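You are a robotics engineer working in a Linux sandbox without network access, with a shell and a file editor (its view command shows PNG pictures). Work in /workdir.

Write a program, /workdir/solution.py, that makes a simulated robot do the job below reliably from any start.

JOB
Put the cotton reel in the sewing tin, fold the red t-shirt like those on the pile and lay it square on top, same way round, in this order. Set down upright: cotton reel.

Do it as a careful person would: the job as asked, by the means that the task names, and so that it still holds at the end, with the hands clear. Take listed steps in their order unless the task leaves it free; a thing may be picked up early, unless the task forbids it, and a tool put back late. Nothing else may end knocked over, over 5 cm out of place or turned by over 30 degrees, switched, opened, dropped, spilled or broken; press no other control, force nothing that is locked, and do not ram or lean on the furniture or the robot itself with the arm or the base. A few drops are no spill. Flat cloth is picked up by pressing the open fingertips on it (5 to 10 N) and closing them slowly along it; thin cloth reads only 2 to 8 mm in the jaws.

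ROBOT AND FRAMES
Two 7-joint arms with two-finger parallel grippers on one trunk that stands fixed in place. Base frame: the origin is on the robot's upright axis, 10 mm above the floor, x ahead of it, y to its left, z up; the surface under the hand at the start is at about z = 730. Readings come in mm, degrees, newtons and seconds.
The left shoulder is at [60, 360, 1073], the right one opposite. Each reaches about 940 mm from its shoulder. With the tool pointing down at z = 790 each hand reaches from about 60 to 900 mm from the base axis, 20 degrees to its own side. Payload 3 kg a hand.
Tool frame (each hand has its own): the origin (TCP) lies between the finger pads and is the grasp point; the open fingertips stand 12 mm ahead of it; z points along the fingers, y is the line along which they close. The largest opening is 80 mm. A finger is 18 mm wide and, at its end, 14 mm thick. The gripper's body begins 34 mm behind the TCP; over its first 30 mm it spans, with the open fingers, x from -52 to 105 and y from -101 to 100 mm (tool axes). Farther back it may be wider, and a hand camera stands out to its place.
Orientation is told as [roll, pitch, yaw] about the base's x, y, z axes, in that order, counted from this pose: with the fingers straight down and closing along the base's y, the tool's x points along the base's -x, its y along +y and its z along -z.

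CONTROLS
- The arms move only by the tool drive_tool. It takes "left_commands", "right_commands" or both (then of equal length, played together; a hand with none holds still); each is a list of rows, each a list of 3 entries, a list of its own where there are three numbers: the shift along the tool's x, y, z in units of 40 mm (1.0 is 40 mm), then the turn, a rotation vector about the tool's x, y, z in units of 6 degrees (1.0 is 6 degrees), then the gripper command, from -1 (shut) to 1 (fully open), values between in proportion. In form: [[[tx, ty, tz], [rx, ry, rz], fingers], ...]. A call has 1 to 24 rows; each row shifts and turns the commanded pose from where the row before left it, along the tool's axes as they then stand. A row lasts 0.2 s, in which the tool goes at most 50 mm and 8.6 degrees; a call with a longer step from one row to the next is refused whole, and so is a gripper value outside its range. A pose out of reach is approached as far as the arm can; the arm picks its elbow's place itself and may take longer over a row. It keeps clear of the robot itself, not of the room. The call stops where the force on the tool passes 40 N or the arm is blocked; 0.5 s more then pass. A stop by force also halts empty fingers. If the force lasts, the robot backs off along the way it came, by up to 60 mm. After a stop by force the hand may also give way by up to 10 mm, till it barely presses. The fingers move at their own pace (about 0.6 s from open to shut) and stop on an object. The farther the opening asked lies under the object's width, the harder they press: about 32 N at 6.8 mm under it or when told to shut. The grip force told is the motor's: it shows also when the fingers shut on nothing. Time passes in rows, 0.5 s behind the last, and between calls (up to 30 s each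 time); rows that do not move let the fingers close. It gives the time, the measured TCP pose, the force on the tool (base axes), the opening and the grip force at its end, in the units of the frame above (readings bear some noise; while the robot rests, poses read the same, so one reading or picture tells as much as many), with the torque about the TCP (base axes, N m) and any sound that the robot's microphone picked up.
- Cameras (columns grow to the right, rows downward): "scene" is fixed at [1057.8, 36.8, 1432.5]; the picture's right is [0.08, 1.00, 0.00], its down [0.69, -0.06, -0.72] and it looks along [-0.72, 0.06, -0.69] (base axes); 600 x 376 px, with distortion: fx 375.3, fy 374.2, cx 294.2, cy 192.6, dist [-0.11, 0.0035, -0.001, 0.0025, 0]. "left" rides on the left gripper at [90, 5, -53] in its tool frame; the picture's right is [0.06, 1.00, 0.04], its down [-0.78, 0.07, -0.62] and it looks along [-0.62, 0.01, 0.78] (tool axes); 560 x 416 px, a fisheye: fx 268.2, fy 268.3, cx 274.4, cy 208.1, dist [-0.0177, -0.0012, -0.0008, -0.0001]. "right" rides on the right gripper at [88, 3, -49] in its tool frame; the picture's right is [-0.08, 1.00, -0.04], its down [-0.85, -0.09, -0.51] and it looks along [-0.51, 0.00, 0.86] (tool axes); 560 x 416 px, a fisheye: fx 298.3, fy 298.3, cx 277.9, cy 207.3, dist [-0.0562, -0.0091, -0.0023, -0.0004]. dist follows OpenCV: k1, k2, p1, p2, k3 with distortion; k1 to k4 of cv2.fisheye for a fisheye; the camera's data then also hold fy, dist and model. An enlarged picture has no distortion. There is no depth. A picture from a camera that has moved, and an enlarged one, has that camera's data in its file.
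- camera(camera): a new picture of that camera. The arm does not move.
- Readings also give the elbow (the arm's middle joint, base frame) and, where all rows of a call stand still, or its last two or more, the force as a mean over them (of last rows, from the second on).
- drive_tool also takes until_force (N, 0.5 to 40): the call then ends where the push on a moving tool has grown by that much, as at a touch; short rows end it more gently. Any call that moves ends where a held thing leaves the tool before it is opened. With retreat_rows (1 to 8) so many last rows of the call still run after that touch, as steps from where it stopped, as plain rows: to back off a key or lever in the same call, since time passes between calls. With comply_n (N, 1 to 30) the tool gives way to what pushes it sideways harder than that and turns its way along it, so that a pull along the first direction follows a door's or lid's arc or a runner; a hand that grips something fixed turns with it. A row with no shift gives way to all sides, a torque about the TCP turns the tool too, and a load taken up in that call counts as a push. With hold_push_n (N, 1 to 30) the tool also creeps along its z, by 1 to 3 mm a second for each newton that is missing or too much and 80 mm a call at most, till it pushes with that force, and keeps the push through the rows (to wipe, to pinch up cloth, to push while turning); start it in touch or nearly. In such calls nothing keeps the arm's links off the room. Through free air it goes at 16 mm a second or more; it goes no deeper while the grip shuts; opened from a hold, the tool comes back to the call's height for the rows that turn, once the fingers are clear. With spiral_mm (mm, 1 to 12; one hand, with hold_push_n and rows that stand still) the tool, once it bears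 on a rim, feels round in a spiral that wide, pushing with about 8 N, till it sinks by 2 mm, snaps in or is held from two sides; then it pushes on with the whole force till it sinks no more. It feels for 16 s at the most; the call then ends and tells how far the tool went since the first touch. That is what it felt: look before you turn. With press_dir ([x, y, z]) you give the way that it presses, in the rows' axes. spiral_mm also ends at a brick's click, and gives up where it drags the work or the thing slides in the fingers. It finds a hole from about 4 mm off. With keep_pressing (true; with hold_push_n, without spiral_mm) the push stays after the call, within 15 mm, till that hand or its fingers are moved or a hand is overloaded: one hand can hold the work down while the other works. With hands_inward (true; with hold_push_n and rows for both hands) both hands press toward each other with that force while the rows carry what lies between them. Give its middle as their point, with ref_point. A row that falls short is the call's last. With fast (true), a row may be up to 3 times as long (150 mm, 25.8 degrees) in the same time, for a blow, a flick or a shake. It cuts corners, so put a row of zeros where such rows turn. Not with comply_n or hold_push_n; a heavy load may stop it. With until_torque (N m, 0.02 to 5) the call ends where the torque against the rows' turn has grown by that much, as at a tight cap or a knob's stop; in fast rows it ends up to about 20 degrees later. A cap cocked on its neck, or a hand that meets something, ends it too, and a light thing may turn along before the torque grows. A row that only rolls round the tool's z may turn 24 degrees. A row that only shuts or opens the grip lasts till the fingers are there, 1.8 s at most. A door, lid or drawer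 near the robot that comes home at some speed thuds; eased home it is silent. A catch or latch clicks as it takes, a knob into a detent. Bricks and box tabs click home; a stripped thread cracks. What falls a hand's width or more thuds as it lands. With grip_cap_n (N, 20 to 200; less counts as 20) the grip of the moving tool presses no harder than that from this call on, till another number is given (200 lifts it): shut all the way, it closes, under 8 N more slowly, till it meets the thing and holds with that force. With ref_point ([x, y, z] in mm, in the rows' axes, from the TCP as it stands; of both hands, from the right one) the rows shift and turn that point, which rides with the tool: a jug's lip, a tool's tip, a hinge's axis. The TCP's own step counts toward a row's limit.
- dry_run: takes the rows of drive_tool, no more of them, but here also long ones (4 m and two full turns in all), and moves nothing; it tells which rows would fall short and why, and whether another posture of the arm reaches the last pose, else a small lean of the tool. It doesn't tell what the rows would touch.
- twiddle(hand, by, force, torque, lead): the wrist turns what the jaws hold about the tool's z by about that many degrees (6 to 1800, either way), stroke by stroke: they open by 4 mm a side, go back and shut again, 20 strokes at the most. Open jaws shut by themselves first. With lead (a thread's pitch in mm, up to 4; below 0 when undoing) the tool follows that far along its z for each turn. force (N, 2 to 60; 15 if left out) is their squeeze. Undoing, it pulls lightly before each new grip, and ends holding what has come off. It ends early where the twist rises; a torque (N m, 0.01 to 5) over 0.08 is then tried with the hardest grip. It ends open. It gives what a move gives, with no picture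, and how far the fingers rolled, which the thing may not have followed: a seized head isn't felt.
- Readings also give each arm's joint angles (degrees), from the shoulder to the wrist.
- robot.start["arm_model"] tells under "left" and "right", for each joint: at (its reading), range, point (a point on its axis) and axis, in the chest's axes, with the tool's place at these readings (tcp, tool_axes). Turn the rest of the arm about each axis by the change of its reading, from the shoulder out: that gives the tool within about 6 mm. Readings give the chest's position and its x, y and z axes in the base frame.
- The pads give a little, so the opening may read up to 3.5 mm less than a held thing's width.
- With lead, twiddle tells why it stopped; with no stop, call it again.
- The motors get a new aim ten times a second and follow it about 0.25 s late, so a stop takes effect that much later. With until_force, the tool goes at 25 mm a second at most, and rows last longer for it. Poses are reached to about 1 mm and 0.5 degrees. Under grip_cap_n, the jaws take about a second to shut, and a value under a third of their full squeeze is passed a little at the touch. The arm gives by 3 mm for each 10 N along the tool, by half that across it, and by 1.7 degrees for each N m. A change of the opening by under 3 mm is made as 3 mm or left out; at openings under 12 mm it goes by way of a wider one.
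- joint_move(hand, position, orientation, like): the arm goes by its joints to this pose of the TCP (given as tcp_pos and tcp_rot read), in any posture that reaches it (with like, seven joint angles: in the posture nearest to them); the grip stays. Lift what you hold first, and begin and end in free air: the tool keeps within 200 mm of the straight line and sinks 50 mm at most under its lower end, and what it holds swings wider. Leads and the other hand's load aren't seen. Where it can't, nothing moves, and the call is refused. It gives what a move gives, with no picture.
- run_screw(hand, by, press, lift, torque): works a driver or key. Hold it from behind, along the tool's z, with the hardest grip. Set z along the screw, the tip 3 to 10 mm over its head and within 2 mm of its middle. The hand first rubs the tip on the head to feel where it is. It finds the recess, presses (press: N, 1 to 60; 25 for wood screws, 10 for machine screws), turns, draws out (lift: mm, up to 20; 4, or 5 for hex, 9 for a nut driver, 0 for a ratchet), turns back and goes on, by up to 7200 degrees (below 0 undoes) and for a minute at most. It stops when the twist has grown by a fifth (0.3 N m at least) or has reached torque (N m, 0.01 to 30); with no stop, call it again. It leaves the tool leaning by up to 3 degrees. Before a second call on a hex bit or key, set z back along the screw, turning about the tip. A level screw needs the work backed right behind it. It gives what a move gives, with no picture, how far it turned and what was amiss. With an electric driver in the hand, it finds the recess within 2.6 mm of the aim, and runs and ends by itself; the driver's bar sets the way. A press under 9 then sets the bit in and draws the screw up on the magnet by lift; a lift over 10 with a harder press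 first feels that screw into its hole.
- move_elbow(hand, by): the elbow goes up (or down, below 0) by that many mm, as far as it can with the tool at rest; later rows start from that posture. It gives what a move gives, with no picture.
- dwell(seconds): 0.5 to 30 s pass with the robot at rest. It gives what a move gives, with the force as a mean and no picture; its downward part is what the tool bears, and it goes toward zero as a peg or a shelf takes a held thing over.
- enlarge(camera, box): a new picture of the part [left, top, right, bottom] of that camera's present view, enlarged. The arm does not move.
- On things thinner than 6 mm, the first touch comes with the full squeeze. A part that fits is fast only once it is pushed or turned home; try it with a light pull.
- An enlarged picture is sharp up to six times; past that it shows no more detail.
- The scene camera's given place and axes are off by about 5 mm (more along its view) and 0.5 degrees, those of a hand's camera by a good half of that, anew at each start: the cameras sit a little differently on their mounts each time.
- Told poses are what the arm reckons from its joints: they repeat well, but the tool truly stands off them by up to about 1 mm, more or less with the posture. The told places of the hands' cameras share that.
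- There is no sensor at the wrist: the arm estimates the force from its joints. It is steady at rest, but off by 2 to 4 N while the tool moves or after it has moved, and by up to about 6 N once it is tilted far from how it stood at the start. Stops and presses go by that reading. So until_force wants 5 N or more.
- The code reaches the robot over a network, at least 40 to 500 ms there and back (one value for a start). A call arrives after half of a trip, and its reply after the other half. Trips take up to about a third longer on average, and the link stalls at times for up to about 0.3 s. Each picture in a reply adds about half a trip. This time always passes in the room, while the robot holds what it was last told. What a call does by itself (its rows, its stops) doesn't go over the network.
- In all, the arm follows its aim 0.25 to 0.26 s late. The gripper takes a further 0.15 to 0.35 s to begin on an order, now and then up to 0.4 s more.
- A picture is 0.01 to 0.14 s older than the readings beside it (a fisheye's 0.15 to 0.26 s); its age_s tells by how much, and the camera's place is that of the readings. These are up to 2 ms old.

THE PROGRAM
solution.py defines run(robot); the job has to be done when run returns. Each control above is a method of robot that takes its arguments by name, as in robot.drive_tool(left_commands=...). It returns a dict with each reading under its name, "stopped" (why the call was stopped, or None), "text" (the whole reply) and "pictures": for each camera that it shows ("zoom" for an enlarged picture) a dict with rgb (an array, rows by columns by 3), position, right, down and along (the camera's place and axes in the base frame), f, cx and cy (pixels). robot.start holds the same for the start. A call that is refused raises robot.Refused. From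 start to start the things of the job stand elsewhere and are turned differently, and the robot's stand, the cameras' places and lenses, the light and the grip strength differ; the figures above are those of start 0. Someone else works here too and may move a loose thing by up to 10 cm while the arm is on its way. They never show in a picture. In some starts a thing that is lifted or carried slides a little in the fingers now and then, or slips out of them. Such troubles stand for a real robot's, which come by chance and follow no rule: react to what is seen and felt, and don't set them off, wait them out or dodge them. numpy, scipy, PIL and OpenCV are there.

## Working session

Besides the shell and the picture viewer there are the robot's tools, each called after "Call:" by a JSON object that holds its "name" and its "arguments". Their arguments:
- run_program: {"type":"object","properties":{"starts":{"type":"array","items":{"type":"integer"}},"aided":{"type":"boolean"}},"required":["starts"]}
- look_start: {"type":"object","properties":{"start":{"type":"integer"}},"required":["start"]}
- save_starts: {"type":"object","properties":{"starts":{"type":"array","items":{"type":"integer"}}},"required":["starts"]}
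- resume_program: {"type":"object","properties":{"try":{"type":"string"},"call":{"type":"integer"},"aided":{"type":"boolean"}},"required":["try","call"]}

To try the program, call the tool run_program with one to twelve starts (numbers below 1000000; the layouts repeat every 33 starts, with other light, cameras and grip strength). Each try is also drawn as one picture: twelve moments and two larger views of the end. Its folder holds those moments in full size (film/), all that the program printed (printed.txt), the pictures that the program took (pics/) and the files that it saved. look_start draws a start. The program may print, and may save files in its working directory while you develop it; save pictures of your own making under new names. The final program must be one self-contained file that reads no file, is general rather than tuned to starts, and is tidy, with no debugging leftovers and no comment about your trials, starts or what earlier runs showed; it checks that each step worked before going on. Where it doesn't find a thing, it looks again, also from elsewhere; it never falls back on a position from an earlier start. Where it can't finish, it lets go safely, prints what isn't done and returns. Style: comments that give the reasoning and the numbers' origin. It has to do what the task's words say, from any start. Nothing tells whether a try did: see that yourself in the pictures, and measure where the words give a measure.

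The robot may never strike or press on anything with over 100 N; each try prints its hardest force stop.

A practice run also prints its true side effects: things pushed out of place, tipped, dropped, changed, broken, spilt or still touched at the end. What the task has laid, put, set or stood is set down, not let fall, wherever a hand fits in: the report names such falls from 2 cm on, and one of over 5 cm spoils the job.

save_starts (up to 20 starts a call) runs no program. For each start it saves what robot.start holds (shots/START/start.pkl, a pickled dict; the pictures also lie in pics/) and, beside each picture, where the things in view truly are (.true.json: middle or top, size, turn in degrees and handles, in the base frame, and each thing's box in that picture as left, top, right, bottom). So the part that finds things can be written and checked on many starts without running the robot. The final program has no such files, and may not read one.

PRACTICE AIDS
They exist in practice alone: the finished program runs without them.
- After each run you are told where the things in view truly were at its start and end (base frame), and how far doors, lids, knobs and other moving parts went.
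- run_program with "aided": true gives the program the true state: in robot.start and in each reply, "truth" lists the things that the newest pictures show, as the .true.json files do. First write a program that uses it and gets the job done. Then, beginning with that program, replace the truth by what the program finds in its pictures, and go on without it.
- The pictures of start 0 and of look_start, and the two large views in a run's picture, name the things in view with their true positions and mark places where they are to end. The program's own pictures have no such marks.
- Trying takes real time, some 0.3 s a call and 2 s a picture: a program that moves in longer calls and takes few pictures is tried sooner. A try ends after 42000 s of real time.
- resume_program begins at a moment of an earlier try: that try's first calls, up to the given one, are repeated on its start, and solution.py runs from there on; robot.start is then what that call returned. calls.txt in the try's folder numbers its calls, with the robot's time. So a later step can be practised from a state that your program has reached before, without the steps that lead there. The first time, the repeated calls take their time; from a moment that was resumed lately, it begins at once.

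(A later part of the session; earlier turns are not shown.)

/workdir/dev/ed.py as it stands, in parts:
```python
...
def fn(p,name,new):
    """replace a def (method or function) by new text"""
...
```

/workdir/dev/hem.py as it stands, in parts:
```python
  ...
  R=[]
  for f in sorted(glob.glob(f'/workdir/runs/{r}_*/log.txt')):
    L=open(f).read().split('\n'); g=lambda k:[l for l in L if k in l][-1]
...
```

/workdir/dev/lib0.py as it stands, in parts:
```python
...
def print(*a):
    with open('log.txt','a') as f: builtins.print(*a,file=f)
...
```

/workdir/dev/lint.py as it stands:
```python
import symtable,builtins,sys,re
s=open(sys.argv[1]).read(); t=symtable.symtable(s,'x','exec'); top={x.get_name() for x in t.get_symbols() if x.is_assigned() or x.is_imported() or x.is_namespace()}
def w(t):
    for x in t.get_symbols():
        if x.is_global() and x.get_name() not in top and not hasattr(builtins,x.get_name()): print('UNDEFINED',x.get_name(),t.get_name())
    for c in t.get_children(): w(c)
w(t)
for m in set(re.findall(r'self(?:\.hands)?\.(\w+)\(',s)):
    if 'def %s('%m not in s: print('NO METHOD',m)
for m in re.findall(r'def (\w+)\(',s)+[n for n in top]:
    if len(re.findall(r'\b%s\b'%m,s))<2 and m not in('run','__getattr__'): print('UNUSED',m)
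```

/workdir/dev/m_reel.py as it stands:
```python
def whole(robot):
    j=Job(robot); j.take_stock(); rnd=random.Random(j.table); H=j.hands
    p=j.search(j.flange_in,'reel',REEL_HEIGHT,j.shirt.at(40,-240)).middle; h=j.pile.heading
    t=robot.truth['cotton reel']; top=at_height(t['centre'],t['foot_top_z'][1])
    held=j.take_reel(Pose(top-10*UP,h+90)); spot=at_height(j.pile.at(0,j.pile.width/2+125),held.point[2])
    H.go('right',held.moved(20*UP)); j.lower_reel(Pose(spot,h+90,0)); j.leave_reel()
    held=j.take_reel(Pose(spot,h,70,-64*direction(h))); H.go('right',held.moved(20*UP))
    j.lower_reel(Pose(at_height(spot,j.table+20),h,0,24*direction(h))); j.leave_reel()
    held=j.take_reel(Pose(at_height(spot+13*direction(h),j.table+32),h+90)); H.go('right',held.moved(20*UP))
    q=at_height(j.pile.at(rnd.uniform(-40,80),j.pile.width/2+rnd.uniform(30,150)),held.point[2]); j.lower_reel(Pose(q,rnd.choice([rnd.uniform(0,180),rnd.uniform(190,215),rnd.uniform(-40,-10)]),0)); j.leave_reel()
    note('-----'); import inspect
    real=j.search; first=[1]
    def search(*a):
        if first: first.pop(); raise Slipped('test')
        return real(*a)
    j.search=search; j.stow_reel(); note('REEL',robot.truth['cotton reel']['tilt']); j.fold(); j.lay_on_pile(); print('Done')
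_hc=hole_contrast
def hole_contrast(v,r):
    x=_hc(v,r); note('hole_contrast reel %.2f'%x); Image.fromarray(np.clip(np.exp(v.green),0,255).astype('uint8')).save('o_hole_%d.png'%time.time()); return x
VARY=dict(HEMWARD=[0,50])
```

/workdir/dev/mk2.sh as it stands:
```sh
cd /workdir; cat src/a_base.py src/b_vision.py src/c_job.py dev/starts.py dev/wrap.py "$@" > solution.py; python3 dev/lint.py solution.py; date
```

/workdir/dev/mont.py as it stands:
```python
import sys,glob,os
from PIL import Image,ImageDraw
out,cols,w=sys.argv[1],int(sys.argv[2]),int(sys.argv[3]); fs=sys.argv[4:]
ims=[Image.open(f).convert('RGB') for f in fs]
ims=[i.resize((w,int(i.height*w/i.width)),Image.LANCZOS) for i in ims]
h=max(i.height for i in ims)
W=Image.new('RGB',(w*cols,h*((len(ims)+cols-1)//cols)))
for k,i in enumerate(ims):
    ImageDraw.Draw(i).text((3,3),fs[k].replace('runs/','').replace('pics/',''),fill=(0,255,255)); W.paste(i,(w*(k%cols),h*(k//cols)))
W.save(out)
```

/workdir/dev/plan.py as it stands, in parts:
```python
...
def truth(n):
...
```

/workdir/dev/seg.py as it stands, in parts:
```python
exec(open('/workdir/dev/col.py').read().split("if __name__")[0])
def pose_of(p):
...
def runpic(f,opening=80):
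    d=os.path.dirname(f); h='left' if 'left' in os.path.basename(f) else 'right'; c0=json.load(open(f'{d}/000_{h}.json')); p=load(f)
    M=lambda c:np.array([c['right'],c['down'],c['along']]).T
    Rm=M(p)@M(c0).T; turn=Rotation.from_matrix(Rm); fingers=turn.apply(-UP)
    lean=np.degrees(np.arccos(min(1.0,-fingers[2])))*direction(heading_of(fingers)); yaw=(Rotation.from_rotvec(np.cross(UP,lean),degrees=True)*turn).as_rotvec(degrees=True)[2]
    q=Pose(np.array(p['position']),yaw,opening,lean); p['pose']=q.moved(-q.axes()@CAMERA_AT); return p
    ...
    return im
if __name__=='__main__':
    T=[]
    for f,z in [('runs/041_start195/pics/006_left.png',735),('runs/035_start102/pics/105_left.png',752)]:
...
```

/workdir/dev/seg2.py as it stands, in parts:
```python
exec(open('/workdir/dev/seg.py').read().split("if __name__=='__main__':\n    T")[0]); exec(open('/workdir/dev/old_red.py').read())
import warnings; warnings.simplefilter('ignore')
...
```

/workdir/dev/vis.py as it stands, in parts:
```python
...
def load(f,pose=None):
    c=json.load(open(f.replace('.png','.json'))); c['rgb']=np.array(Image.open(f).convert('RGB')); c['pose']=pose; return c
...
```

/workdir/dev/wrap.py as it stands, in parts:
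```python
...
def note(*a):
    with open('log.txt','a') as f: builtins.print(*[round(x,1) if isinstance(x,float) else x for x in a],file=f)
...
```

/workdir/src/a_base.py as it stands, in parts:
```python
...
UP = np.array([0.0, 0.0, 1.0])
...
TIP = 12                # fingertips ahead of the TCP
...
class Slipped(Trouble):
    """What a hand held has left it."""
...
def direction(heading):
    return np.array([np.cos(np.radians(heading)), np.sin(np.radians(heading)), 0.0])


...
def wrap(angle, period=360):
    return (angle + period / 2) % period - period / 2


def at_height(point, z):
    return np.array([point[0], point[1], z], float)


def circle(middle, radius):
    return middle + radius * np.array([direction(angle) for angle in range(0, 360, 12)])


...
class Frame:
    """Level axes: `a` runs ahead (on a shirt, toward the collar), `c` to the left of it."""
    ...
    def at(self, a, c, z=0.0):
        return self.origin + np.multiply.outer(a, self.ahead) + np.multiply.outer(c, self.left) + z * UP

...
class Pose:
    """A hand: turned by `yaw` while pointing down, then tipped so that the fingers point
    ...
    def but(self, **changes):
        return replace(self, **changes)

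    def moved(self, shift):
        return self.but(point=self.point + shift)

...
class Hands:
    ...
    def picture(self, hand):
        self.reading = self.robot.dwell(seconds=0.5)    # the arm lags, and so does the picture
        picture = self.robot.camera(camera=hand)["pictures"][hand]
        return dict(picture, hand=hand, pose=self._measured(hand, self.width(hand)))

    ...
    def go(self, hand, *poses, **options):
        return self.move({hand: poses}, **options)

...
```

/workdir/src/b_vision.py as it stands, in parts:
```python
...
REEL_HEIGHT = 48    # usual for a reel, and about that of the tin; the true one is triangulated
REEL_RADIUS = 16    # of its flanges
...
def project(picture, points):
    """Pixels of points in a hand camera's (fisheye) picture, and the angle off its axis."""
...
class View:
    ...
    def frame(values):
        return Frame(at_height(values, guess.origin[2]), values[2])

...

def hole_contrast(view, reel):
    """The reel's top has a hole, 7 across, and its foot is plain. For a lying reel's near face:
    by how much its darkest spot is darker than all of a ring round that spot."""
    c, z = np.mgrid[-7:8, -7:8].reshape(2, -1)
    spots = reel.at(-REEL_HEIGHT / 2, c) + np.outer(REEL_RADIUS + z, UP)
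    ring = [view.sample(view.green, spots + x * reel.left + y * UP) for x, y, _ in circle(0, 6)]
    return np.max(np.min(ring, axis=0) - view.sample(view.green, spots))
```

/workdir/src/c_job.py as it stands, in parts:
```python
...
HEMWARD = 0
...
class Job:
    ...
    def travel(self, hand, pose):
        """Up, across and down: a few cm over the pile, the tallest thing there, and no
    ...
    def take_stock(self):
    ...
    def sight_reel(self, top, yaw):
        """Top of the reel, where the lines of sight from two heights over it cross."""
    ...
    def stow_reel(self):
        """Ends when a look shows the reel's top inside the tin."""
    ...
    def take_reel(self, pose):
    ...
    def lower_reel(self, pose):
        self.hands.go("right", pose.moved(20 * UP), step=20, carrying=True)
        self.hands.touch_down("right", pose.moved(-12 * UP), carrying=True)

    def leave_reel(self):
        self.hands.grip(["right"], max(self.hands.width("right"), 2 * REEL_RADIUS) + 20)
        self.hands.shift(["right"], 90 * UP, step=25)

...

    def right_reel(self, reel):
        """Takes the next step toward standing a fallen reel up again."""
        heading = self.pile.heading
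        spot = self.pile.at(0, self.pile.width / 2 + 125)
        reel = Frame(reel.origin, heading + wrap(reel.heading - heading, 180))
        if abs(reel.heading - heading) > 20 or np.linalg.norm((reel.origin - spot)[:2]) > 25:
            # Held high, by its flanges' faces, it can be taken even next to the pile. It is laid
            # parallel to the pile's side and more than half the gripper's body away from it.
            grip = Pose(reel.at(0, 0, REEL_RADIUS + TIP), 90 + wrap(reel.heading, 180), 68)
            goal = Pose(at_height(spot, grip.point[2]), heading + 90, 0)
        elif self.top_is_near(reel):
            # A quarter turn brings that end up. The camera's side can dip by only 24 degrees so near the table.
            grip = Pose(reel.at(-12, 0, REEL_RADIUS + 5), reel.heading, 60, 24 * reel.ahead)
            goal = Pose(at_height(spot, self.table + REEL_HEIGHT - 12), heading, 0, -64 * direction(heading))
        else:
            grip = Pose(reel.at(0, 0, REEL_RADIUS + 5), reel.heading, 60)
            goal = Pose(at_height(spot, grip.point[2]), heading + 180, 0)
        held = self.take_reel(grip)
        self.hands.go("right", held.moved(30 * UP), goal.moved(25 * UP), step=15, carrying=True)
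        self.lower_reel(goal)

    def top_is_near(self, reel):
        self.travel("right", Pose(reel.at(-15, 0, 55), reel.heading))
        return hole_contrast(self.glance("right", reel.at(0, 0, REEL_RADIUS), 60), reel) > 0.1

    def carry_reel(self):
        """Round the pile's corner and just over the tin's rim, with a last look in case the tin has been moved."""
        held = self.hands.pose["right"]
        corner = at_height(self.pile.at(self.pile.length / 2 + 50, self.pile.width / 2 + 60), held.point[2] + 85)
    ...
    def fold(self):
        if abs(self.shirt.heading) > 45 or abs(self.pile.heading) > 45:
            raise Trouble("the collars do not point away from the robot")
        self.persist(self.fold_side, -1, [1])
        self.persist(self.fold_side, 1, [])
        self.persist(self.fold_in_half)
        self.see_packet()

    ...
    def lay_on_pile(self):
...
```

View /tmp/a.png

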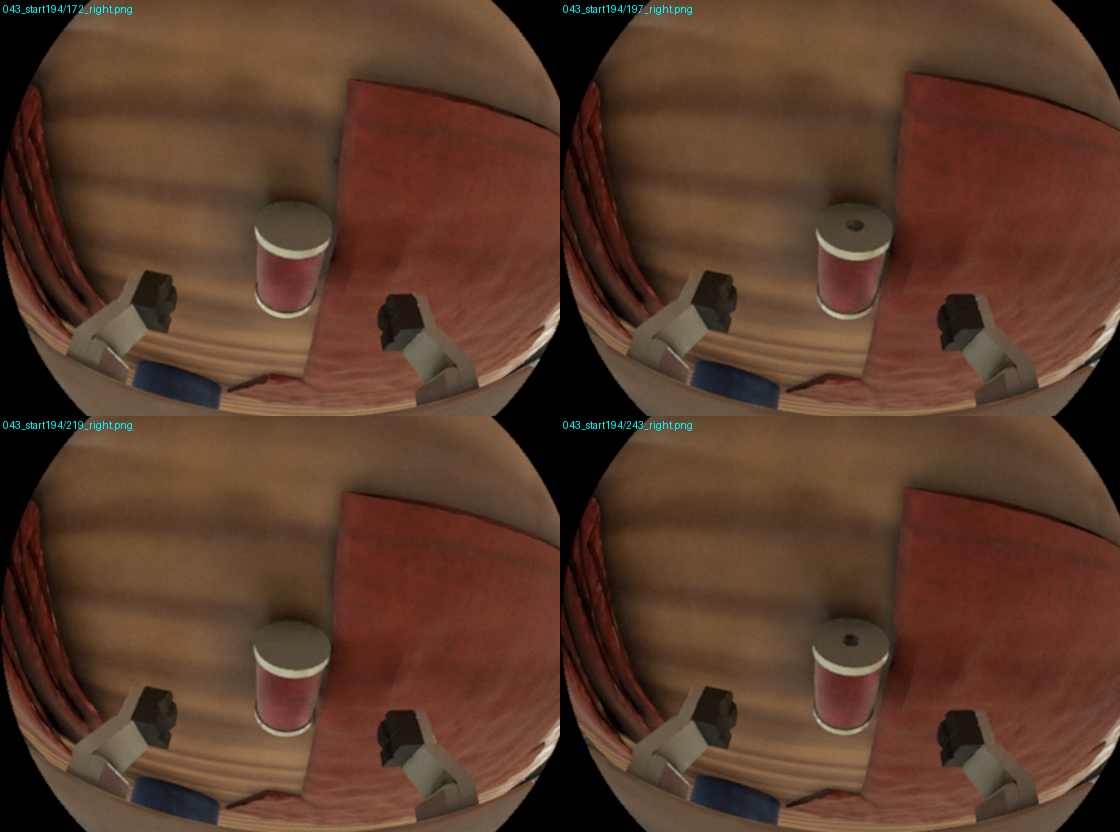

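```bash
cd /workdir; cat > /tmp/e.py <<'EOF'
import sys; sys.path.insert(0,'/workdir/dev'); from ed import *
s=open('src/b_vision.py').read()
i=s.index('\n\n\ndef hole_contrast')
s=s[:i].rstrip('\n')+'''


def hole_contrast(picture, reel):
    """The reel's top has a hole, 7 across, and its foot is plain. For a lying reel's near face:
    by how much its darkest spot is darker than all of a ring round that spot."""
    brightness = np.log(cv2.GaussianBlur(np.asarray(picture["rgb"], np.float32).mean(axis=2), (0, 0), 1.5) + 4)
    c, z = np.mgrid[-10:11, -12:13].reshape(2, -1)
    spots = reel.at(-REEL_HEIGHT / 2, c) + np.outer(REEL_RADIUS + z, UP)

    def sample(points):
        column, row, _ = project(picture, points)
        return ndimage.map_coordinates(brightness, [row, column], order=1)

    ring = [sample(spots + x * reel.left + y * UP) for x, y, _ in circle(0, 7)]
    return np.max(np.min(ring, axis=0) - sample(spots))


'''
open('src/b_vision.py','w').write(s)
EOF
python3 /tmp/e.py; cat dev/col.py | head -20
cat > dev/hole.py <<'EOF'
exec(open('/workdir/dev/seg.py').read().split("if __name__=='__main__':\n    T")[0])
import glob,re
T=[]
for d in sorted(glob.glob('runs/043_*')):
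    m=re.search(r'take_stock (\S+)',open(d+'/log.txt').read()); tab=float(m.group(1)); out=[]
    for f in sorted(glob.glob(d+'/pics/*_right.png')):
        p=runpic(f); q=p['pose']
        if abs(q.point[2]-tab-55)<8 and np.linalg.norm(q.lean)<15:
            reel=Frame(at_height(q.point+15*direction(q.yaw),tab),q.yaw); x=hole_contrast(p,reel); out.append('%.2f'%x)
            u,v,_=project(p,reel.at(-24,0,16)); u=int(u);v=int(v); im=np.ascontiguousarray(np.asarray(p['rgb'])[v-50:v+50,u-50:u+50]); cv2.putText(im,'%.2f'%x,(2,12),0,.45,(0,255,0)); T.append(im)
    print(d,*out)
while len(T)%12: T.append(T[0]*0)
Image.fromarray(np.concatenate([np.concatenate(T[i:i+12],1) for i in range(0,len(T),12)])).save('/tmp/a.png')
EOF
python3 dev/hole.py
```

```text
import os
exec(open('/workdir/dev/vis.py').read())
def shots():
    for i in sorted(int(x) for x in os.listdir('/workdir/shots')):
        s=pickle.load(open(f'/workdir/shots/{i}/start.pkl','rb')); T={}
        for c in ('scene','left','right'):
            for t in json.load(open(f'/workdir/shots/{i}/pics/000_{c}.true.json'))['things']:
                if 'top' not in t and not (t['name'] in T and T[t['name']]['centre'][2]>t['centre'][2]): T[t['name']]=t
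        for h in SIDE: yield f'{i}{h[0]}',dict(s['pictures'][h],pose=Pose(np.array(s[h+'_tcp_pos']),0)),T
def shirt_mask(v,T):
    s=T['red t-shirt']; o=np.array(s['own_corners']); m=o[:2].mean(0); F=Frame(m,heading_of(np.array(s['neck'])-m))
    P=F.at(*np.concatenate([HALF_SHIRT,(HALF_SHIRT*(1,-1))[::-1]]).T)
    return cv2.fillPoly(np.zeros(v.seen.shape,np.uint8),[v.cells(P)[:,::-1].round().astype(np.int32)],1)>0,F
if __name__=='__main__':
    R=[]
    for n,p,T in shots():
        if int(n[:-1])%33 in(4,11,17,21,22,24): continue
        v=View(p,np.array(T['red t-shirt']['centre']),420,3); M,F=shirt_mask(v,T); d=v.distance(M); a,c=F.local(v.points)
        C=(d<-10)&v.seen; W=(d>10)&(d<60)&v.seen&(a>10)&(a<480)
        if C.sum()<500 or W.sum()<500: continue
runs/043_start102 0.48 -0.00 0.78 0.01 0.62 0.01 0.53 0.00 0.52
runs/043_start134 0.67 -0.00 0.82 -0.00 0.77 0.01 0.61 -0.01 0.59 -0.01
runs/043_start146 0.72 -0.02 0.02 0.50 0.01 0.69 -0.03 0.70 -0.03
runs/043_start165
runs/043_start173 0.01 0.58 0.05 0.78 0.03 0.64 0.11 0.44 0.08 0.42
runs/043_start177 -0.03 0.75 -0.03 0.52 -0.01 0.68 -0.02 0.72 -0.02 0.76
runs/043_start182 0.67 -0.03 0.63 -0.03 0.53 -0.00 0.65 -0.03 0.65
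runs/043_start183 0.64 0.12 0.65 0.04 0.63 0.11 0.67 0.03 0.79 0.06
runs/043_start190 0.14 0.14 0.16 0.45 0.19 0.52 0.02 0.55 0.14 0.51
runs/043_start193 0.02 0.73 -0.01 0.57 0.02 0.56 0.00 0.85 -0.01 0.57
runs/043_start194 0.03 0.30 0.03 0.77 0.04 0.25
runs/043_start195 0.34 -0.03 -0.03 -0.03 -0.02 -0.02 0.08 -0.04 0.35 -0.02
```

View /tmp/a.png

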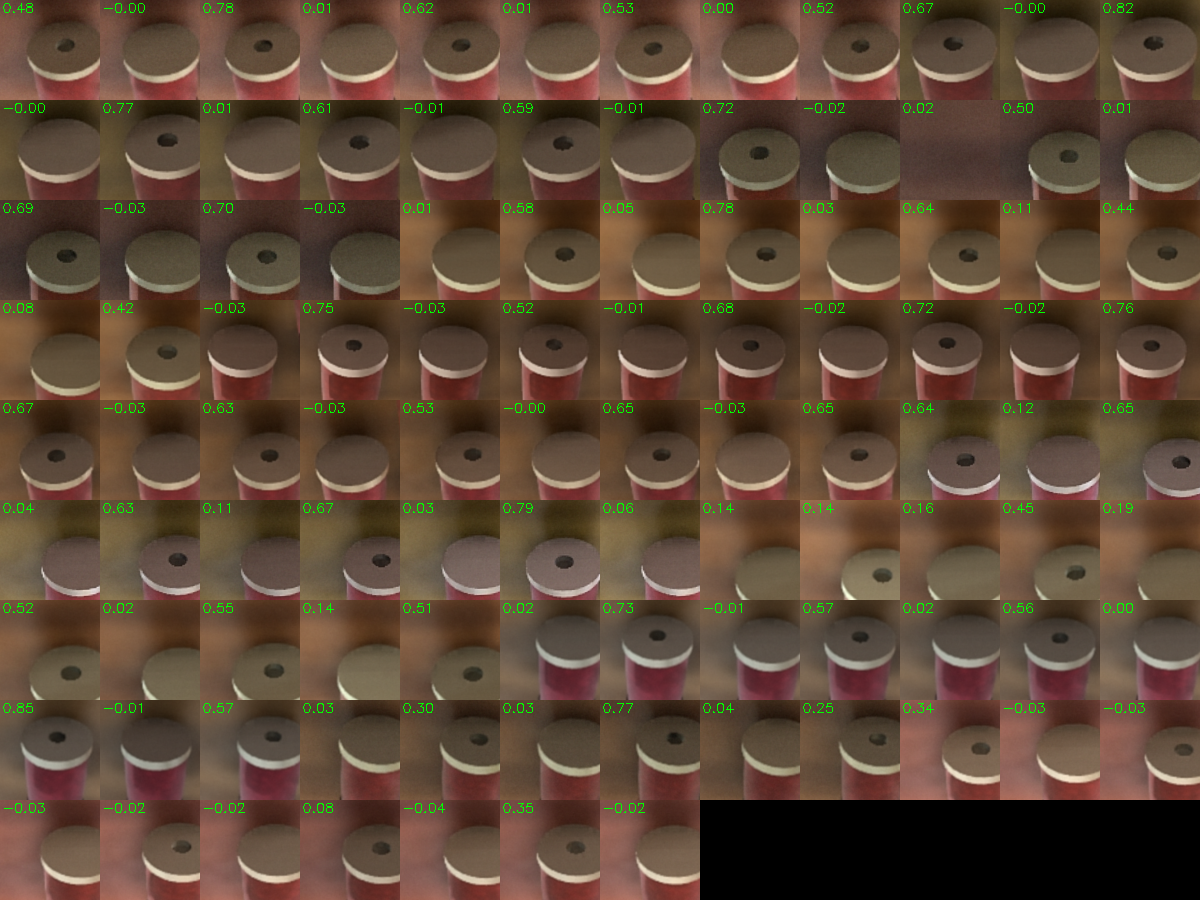

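```bash
cd /workdir; for r in 5.5 6.5; do sed -i "s/np.mgrid\[-[0-9]*:[0-9]*, -[0-9]*:[0-9]*\].reshape(2, -1)/np.mgrid[-18:19, -16:17].reshape(2, -1)/; s/in circle(0, [0-9.]*)\]/in circle(0, $r)]/" src/b_vision.py; python3 dev/hole.py; done
```

```text
runs/043_start102 0.38 0.01 0.61 0.03 0.49 0.02 0.52 0.02 0.46
runs/043_start134 0.54 0.02 0.64 0.02 0.61 0.00 0.55 0.03 0.49 0.03
runs/043_start146 0.67 0.09 0.02 0.45 0.06 0.61 0.06 0.61 0.08
runs/043_start165
runs/043_start173 0.12 0.52 0.13 0.66 0.09 0.56 0.12 0.41 0.12 0.36
runs/043_start177 0.01 0.74 -0.01 0.45 -0.01 0.56 -0.01 0.64 0.01 0.63
runs/043_start182 0.62 0.10 0.59 0.10 0.50 0.06 0.58 0.09 0.58
runs/043_start183 0.61 0.04 0.71 0.05 0.62 0.08 0.70 0.03 0.73 0.07
runs/043_start190 0.09 0.59 0.06 0.58 0.10 0.55 0.06 0.53 0.05 0.65
runs/043_start193 0.05 0.66 0.06 0.49 0.05 0.45 0.06 0.73 0.01 0.48
runs/043_start194 0.03 0.45 0.03 0.70 0.04 0.28
runs/043_start195 0.35 -0.01 0.35 0.01 0.33 0.02 0.39 -0.01 0.36 0.01
runs/043_start102 0.41 0.00 0.73 0.04 0.61 0.01 0.52 0.01 0.51
runs/043_start134 0.65 0.03 0.76 0.03 0.70 0.01 0.59 0.03 0.58 0.04
runs/043_start146 0.70 0.11 0.02 0.50 0.07 0.66 0.09 0.72 0.08
runs/043_start165
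runs/043_start173 0.09 0.55 0.15 0.75 0.10 0.61 0.14 0.44 0.14 0.40
runs/043_start177 -0.00 0.77 -0.02 0.52 -0.01 0.69 -0.02 0.70 0.02 0.76
runs/043_start182 0.65 0.16 0.62 0.17 0.52 0.09 0.64 0.16 0.63
runs/043_start183 0.64 0.08 0.87 0.04 0.67 0.10 0.72 0.04 0.78 0.07
runs/043_start190 0.12 0.64 0.12 0.61 0.16 0.57 0.09 0.54 0.11 0.66
runs/043_start193 0.07 0.73 0.05 0.55 0.04 0.54 0.05 0.85 0.03 0.55
runs/043_start194 0.05 0.50 0.05 0.78 0.03 0.39
runs/043_start195 0.37 -0.02 0.38 0.00 0.37 -0.00 0.44 -0.02 0.37 -0.01
```

```bash
cd /workdir; sed -i "s/in circle(0, 6.5)\]/in circle(0, 5.5)]/" src/b_vision.py; grep -B3 -E "slipped.*(carry_reel|lower_reel|stow_reel|right_reel)" runs/0[2-4]*/log.txt | grep -E "STOP|take_reel|slipped" | sed 's/; the commanded.*//; s/runs\///; s/\/log.txt//' | cut -c1-150 | tail -60
```

```text
031_start83-  #42 STOP in row 4 (right hand): the held thing left the tool
031_start83:  TROUBLE it slipped out of the fingers ['<module>', 'stow_reel', 'carry_reel']
032_start102-  #53 STOP in row 4 (right hand): the held thing left the tool
032_start102:  TROUBLE it slipped out of the fingers ['<module>', 'stow_reel', 'carry_reel']
034_start110-#49-52 t108 take_reel 48.0
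034_start110-  #54 STOP in row 10 (right hand): the held thing left the tool
034_start110:  TROUBLE it slipped out of the fingers ['<module>', 'whole', 'lower_reel']
034_start110:FAIL Slipped('it slipped out of the fingers') ['lower_reel:806', 'go:259', 'move:256', 'play:231']
034_start87-#64-67 t126 take_reel 49.8
034_start87-  #69 STOP in row 1 (right hand): the held thing left the tool
034_start87:  TROUBLE it slipped out of the fingers ['whole', 'right_reel', 'lower_reel']
034_start87:FAIL Slipped('it slipped out of the fingers') ['right_reel:833', 'lower_reel:806', 'go:259', 'move:256', 'play:231']
041_start168-#41-44 t76 take_reel 33.4
041_start168-  #46 STOP in row 13 (right hand): the held thing left the tool
041_start168:  TROUBLE it slipped out of the fingers ['<module>', 'stow_reel', 'carry_reel']
042_start144-#40-43 t72 take_reel 29.2
042_start144-  #45 STOP in row 11 (right hand): the held thing left the tool
042_start144:  TROUBLE it slipped out of the fingers ['<module>', 'stow_reel', 'carry_reel']
042_start144-#61-64 t103 take_reel 29.6
042_start144-  #65 STOP in row 6 (right hand): the held thing left the tool
042_start144:  TROUBLE it slipped out of the fingers ['<module>', 'stow_reel', 'carry_reel']
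042_start182-#40-43 t76 take_reel 32.8
042_start182-  #44 STOP in row 6 (right hand): the held thing left the tool
042_start182:  TROUBLE it slipped out of the fingers ['<module>', 'stow_reel', 'carry_reel']
042_start194-#39-42 t71 take_reel 30.6
042_start194-  #44 STOP in row 5 (right hand): the held thing left the tool
042_start194:  TROUBLE it slipped out of the fingers ['<module>', 'stow_reel', 'carry_reel']
043_start102-#256-259 t480 take_reel 32.3
043_start102-  #260 STOP in row 4 (right hand): the held thing left the tool
043_start102:  TROUBLE it slipped out of the fingers ['whole', 'stow_reel', 'right_reel']
043_start182-#74-77 t149 take_reel 47.5
043_start182-  #78 STOP in row 5 (right hand): the held thing left the tool
043_start182:  TROUBLE it slipped out of the fingers ['whole', 'stow_reel', 'right_reel']
043_start182-#276-279 t551 take_reel 32.1
043_start182-  #280 STOP in row 4 (right hand): the held thing left the tool
043_start182:  TROUBLE it slipped out of the fingers ['whole', 'stow_reel', 'right_reel']
```

```bash
cd /workdir; cat dev/ed.py; cat > /tmp/e.py <<'EOF'
import sys; sys.path.insert(0,'/workdir/dev'); from ed import *
fn('src/c_job.py','right_reel','''    def right_reel(self, reel):
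        """Takes the next step toward standing a fallen reel up again. It is first laid parallel
        to the pile's side, and more than half the gripper's body away from it."""
        heading = self.pile.heading
        spot = at_height(self.pile.at(0, self.pile.width / 2 + 125), self.table)
        reel = Frame(reel.origin, heading + wrap(reel.heading - heading, 180))

        def astride(frame, lean):
            return Pose(frame.at(0, 0, REEL_RADIUS + 5), frame.heading, 60, lean * frame.ahead)

        if abs(reel.heading - heading) > 45:
            # It points at the pile, from which the hand leans away.
            inward = heading - 90 + wrap(reel.heading - heading + 90, 180)
            grip, goal = astride(Frame(reel.origin, inward), 20), astride(Frame(spot, heading), 20)
        elif abs(reel.heading - heading) > 20 or np.linalg.norm(reel.origin - spot) > 25:
            # Held high, by its flanges' faces, it can be taken right next to the pile.
            grip = Pose(reel.at(0, 0, REEL_RADIUS + TIP + 3), reel.heading + 90, 68)
            goal = Pose(at_height(spot, grip.point[2]), heading + 90)
        elif self.top_is_near(reel):
            # A quarter turn brings that end up. The camera's side can dip by only 24 degrees so near the table.
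            grip = astride(Frame(reel.at(-12, 0), reel.heading), 24)
            goal = Pose(spot + (REEL_HEIGHT - 12) * UP, heading, lean=-64 * direction(heading))
        else:
            grip, goal = astride(reel, 0), astride(Frame(spot, heading + 180), 0)
        held, goal = self.take_reel(grip), goal.but(opening=0)
        self.hands.go("right", held.moved(30 * UP), goal.moved(25 * UP), step=15, carrying=True)
        self.lower_reel(goal)
''')
fn('src/c_job.py','top_is_near','''    def top_is_near(self, reel):
        """The hole is at least a quarter darker than the face; shadows on the table give half of that."""
        self.travel("right", Pose(reel.at(-15, 0, 55), reel.heading))
        return hole_contrast(self.hands.picture("right"), reel) > 0.2
''')
s=open('dev/m_reel.py').read()
s=s.replace("""    x=_hc(v,r); note('hole_contrast reel %.2f'%x); Image.fromarray(np.clip(np.exp(v.green),0,255).astype('uint8')).save('o_hole_%d.png'%time.time()); return x""","""    x=_hc(v,r); note('hole_contrast reel %.2f'%x); return x""")
s=s.replace("rnd.uniform(30,150)","rnd.uniform(60,150)")
open('dev/m_reel.py','w').write(s)
EOF
python3 /tmp/e.py; bash dev/mk2.sh dev/m_reel.py; sed -n '/def right_reel/,/def carry_reel/p' src/c_job.py | head -50
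```

```text
def sub(p,*pairs):
    p='/workdir/src/'+p if '/' not in p else p
    s=open(p).read()
    for a,b in zip(pairs[::2],pairs[1::2]):
        assert s.count(a)==1,(s.count(a),a)
        s=s.replace(a,b)
    open(p,'w').write(s)
def fn(p,name,new):
    """replace a def (method or function) by new text"""
    import re
    p='/workdir/src/'+p if '/' not in p else p
    L=open(p).read().split('\n')
    I=[i for i,l in enumerate(L) if re.match(r'\s*(def|class) %s\b'%name,l)]; assert len(I)==1,(name,I)
    i=I[0]; ind=len(L[i])-len(L[i].lstrip()); j=i+1
    while j<len(L) and (not L[j].strip() or len(L[j])-len(L[j].lstrip())>ind): j+=1
    while not L[j-1].strip(): j-=1
    if not new: j+=1
    L[i:j]=new.strip('\n').split('\n') if new else []
    open(p,'w').write('\n'.join(L))
UNUSED STARTS
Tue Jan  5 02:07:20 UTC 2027
    def right_reel(self, reel):
        """Takes the next step toward standing a fallen reel up again. It is first laid parallel
        to the pile's side, and more than half the gripper's body away from it."""
        heading = self.pile.heading
        spot = at_height(self.pile.at(0, self.pile.width / 2 + 125), self.table)
        reel = Frame(reel.origin, heading + wrap(reel.heading - heading, 180))

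        def astride(frame, lean):
            return Pose(frame.at(0, 0, REEL_RADIUS + 5), frame.heading, 60, lean * frame.ahead)

        if abs(reel.heading - heading) > 45:
            # It points at the pile, from which the hand leans away.
            inward = heading - 90 + wrap(reel.heading - heading + 90, 180)
            grip, goal = astride(Frame(reel.origin, inward), 20), astride(Frame(spot, heading), 20)
        elif abs(reel.heading - heading) > 20 or np.linalg.norm(reel.origin - spot) > 25:
            # Held high, by its flanges' faces, it can be taken right next to the pile.
            grip = Pose(reel.at(0, 0, REEL_RADIUS + TIP + 3), reel.heading + 90, 68)
            goal = Pose(at_height(spot, grip.point[2]), heading + 90)
        elif self.top_is_near(reel):
            # A quarter turn brings that end up. The camera's side can dip by only 24 degrees so near the table.
            grip = astride(Frame(reel.at(-12, 0), reel.heading), 24)
            goal = Pose(spot + (REEL_HEIGHT - 12) * UP, heading, lean=-64 * direction(heading))
        else:
            grip, goal = astride(reel, 0), astride(Frame(spot, heading + 180), 0)
        held, goal = self.take_reel(grip), goal.but(opening=0)
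        self.hands.go("right", held.moved(30 * UP), goal.moved(25 * UP), step=15, carrying=True)
        self.lower_reel(goal)

    def top_is_near(self, reel):
        """The hole is at least a quarter darker than the face; shadows on the table give half of that."""
        self.travel("right", Pose(reel.at(-15, 0, 55), reel.heading))
        return hole_contrast(self.hands.picture("right"), reel) > 0.2

    def carry_reel(self):
```

```bash
cd /workdir; python3 -c "
import pickle
s=pickle.load(open('shots/1000/start.pkl','rb'))
for h in ('left','right'):
    m=s['arm_model'][h]; print(h,[ (j['range']) for j in m['joints']] if 'joints' in m else m)
"; grep -h take_reel runs/043_start165/log.txt; cat runs/043_start165/log.txt | head -20; sed -n 30,70p runs/043_start165/calls.txt | tr '\n' ';'
```

```text
left {'at': [6.12, -3.75, 7.4, 126.68, 0.58, 57.06, 13.26], 'range': [[-164.0, 164.0], [-99.0, 99.0], [-164.0, 164.0], [6.0, 174.0], [-164.0, 164.0], [-33.0, 179.0], [-209.0, 119.0]], 'point': [[60.0, 360.0, 0.0], [60.0, 360.0, 0.0], [39.4, 362.2, 315.3], [119.5, 342.9, 320.7], [476.7, 258.3, 181.0], [476.7, 258.3, 181.0], [562.3, 238.2, 74.0]], 'axis': [[0.0, 0.0, -1.0], [0.1067, 0.9943, 0.0], [0.0651, -0.007, -0.9979], [0.2337, 0.9723, 0.0084], [-0.817, 0.1916, 0.5439], [0.2283, 0.9736, 0.0], [0.0002, 0.0, 1.0]], 'slides': [False, False, False, False, False, False, False], 'tcp': [562.3, 238.2, -26.0], 'tool_axes': [[-1.0, -0.001, 0.0002], [-0.001, 1.0, 0.0], [-0.0002, 0.0, -1.0]]}
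right {'at': [17.24, 11.56, 4.4, 117.0, -1.15, 51.49, 22.23], 'range': [[-164.0, 164.0], [-99.0, 99.0], [-164.0, 164.0], [6.0, 174.0], [-164.0, 164.0], [-33.0, 179.0], [-209.0, 119.0]], 'point': [[60.0, -360.0, 0.0], [60.0, -360.0, 0.0], [120.5, -341.2, 309.6], [195.6, -311.3, 293.1], [521.8, -179.6, 118.5], [521.8, -179.6, 118.5], [603.2, -146.3, 11.4]], 'axis': [[0.0, 0.0, 1.0], [-0.2964, 0.9551, 0.0], [0.1914, 0.0594, 0.9797], [-0.3672, 0.93, 0.0154], [0.7241, 0.2962, -0.6229], [-0.3789, 0.9254, -0.0004], [-0.0001, -0.0005, -1.0]], 'slides': [False, False, False, False, False, False, False], 'tcp': [603.2, -146.4, -88.6], 'tool_axes': [[-1.0, -0.0005, 0.0001], [-0.0005, 1.0, -0.0005], [-0.0001, -0.0005, -1.0]]}
  TROUBLE the fingers missed the reel ['<module>', 'whole', 'take_reel']
FAIL Slipped('the fingers missed the reel') ['take_reel:845']
P HEMWARD=50
#16-27 t52 top_of_pile [ 431. -211.  783.] h-2.0 229x205 rel [-3. -1.] -9 -1.0
find_tin (array([ 669., -136.,  779.]), 128, 0.99)
#0-31 t59 take_stock 730.6 [730.0, 784.0] 101.1 tin [ 669. -136.  779.] 128.3
  TROUBLE the fingers missed the reel ['<module>', 'whole', 'take_reel']
FAIL Slipped('the fingers missed the reel') ['take_reel:845']
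real 49.3
30 59.2 s dwell;31 59.4 s camera;32 62.5 s drive_tool;33 63.7 s dwell;34 63.9 s camera;35 67.0 s drive_tool;36 70.1 s drive_tool;37 71.7 s drive_tool;
```

```bash
cd /workdir; cat > /tmp/e.py <<'EOF'
import sys; sys.path.insert(0,'/workdir/dev'); from ed import *
sub('src/c_job.py','''            inward = heading - 90 + wrap(reel.heading - heading + 90, 180)
            grip, goal = astride(Frame(reel.origin, inward), 20), astride(Frame(spot, heading), 20)''','''            outward = heading + 90 + wrap(reel.heading - heading - 90, 180)
            grip, goal = astride(Frame(reel.origin, outward), -25), astride(Frame(spot, heading), -25)''')
EOF
python3 /tmp/e.py; bash dev/mk2.sh dev/m_reel.py; ls runs/043_start165/film; python3 dev/mont.py /tmp/a.png 3 500 $(ls runs/043_start165/film/* | tail -8 | head -6)
```

```text
UNUSED STARTS
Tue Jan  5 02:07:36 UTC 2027
00_0s.png
01_8s.png
02_14s.png
03_20s.png
04_25s.png
05_31s.png
06_44s.png
07_51s.png
08_58s.png
09_64s.png
10_70s.png
11_72s.png
```

View /tmp/a.png

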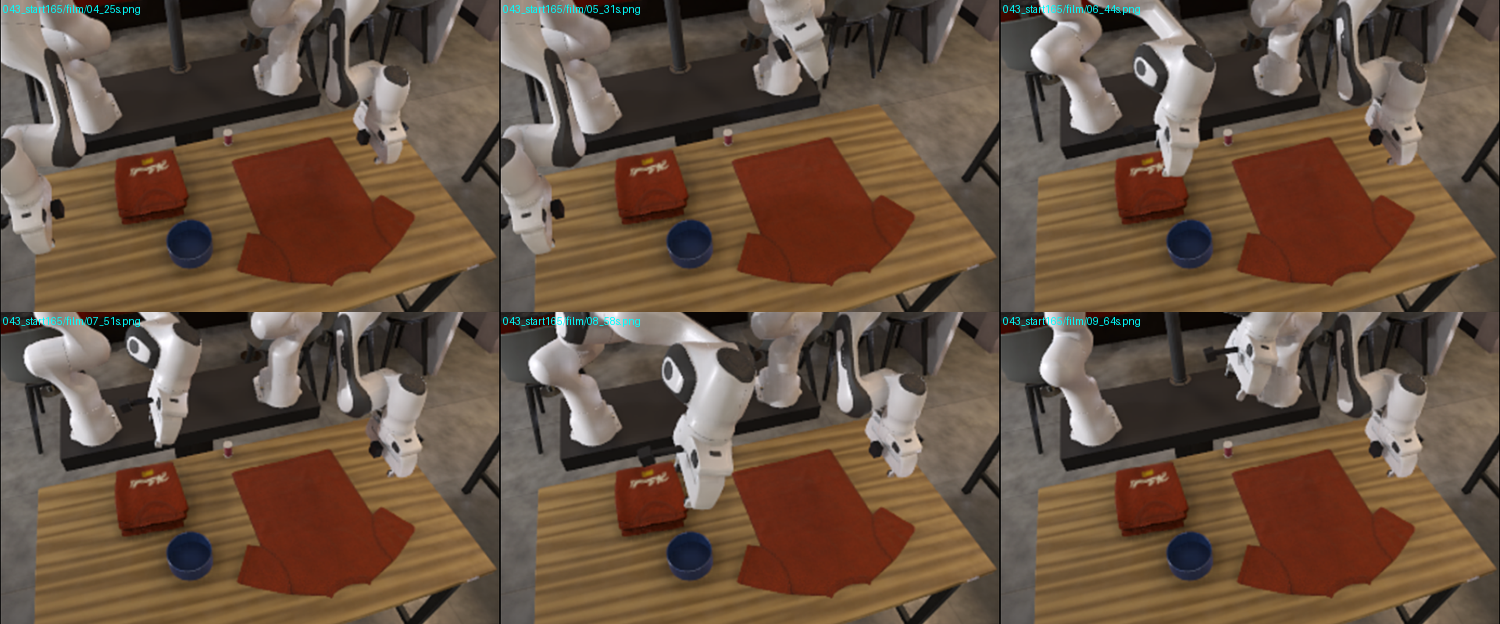

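```bash
cd /workdir; python3 dev/mont.py /tmp/a.png 3 500 $(ls runs/043_start165/film/* | tail -3)
```

```text
(no output)
```

View /tmp/a.png

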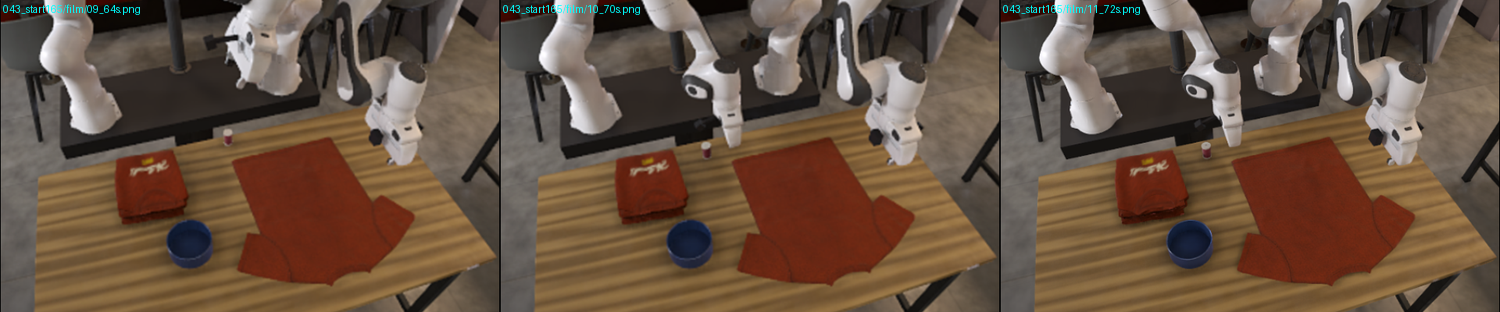

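```bash
cd /workdir; cat > dev/m_reel.py <<'EOF'
def lay_down(j,robot):
    rnd=random.Random(j.table+1); H=j.hands
    p=j.search(j.flange_in,'reel',REEL_HEIGHT,j.shirt.at(40,-240)).middle; h=j.pile.heading
    top=j.sight_reel(p,h+90)
    if top is None: raise Slipped('moved')
    held=j.take_reel(Pose(top-10*UP,h+90)); spot=at_height(j.pile.at(0,j.pile.width/2+125),held.point[2])
    H.go('right',held.moved(20*UP)); j.lower_reel(Pose(spot,h+90,0)); j.leave_reel()
    held=j.take_reel(Pose(spot,h,70,-64*direction(h))); H.go('right',held.moved(20*UP))
    j.lower_reel(Pose(at_height(spot,j.table+20),h,0,24*direction(h))); j.leave_reel()
    held=j.take_reel(Pose(at_height(spot+13*direction(h),j.table+21),h,60,-25*direction(h))); H.go('right',held.moved(20*UP))
    y=rnd.uniform(30,150)+h
    q=at_height(j.pile.at(rnd.uniform(-40,80),j.pile.width/2+rnd.uniform(45,110)),held.point[2]); j.lower_reel(Pose(q,y,0,-25*direction(y))); j.leave_reel()
def whole(robot):
    j=Job(robot); j.take_stock()
    try: lay_down(j,robot)
    except Slipped: j.leave_reel()
    note('-----')
    real=j.search; first=[1]
    def search(*a):
        if first: first.pop(); raise Slipped('test')
        return real(*a)
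    j.search=search; j.stow_reel(); note('REEL',robot.truth['cotton reel']['tilt']); j.fold(); j.lay_on_pile(); print('Done')
_hc=hole_contrast
def hole_contrast(v,r):
    x=_hc(v,r); note('hole_contrast reel %.2f'%x); return x
VARY=dict(HEMWARD=[0,50])
EOF
bash dev/mk2.sh dev/m_reel.py
```

```text
UNUSED STARTS
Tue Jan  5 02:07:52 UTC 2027
```

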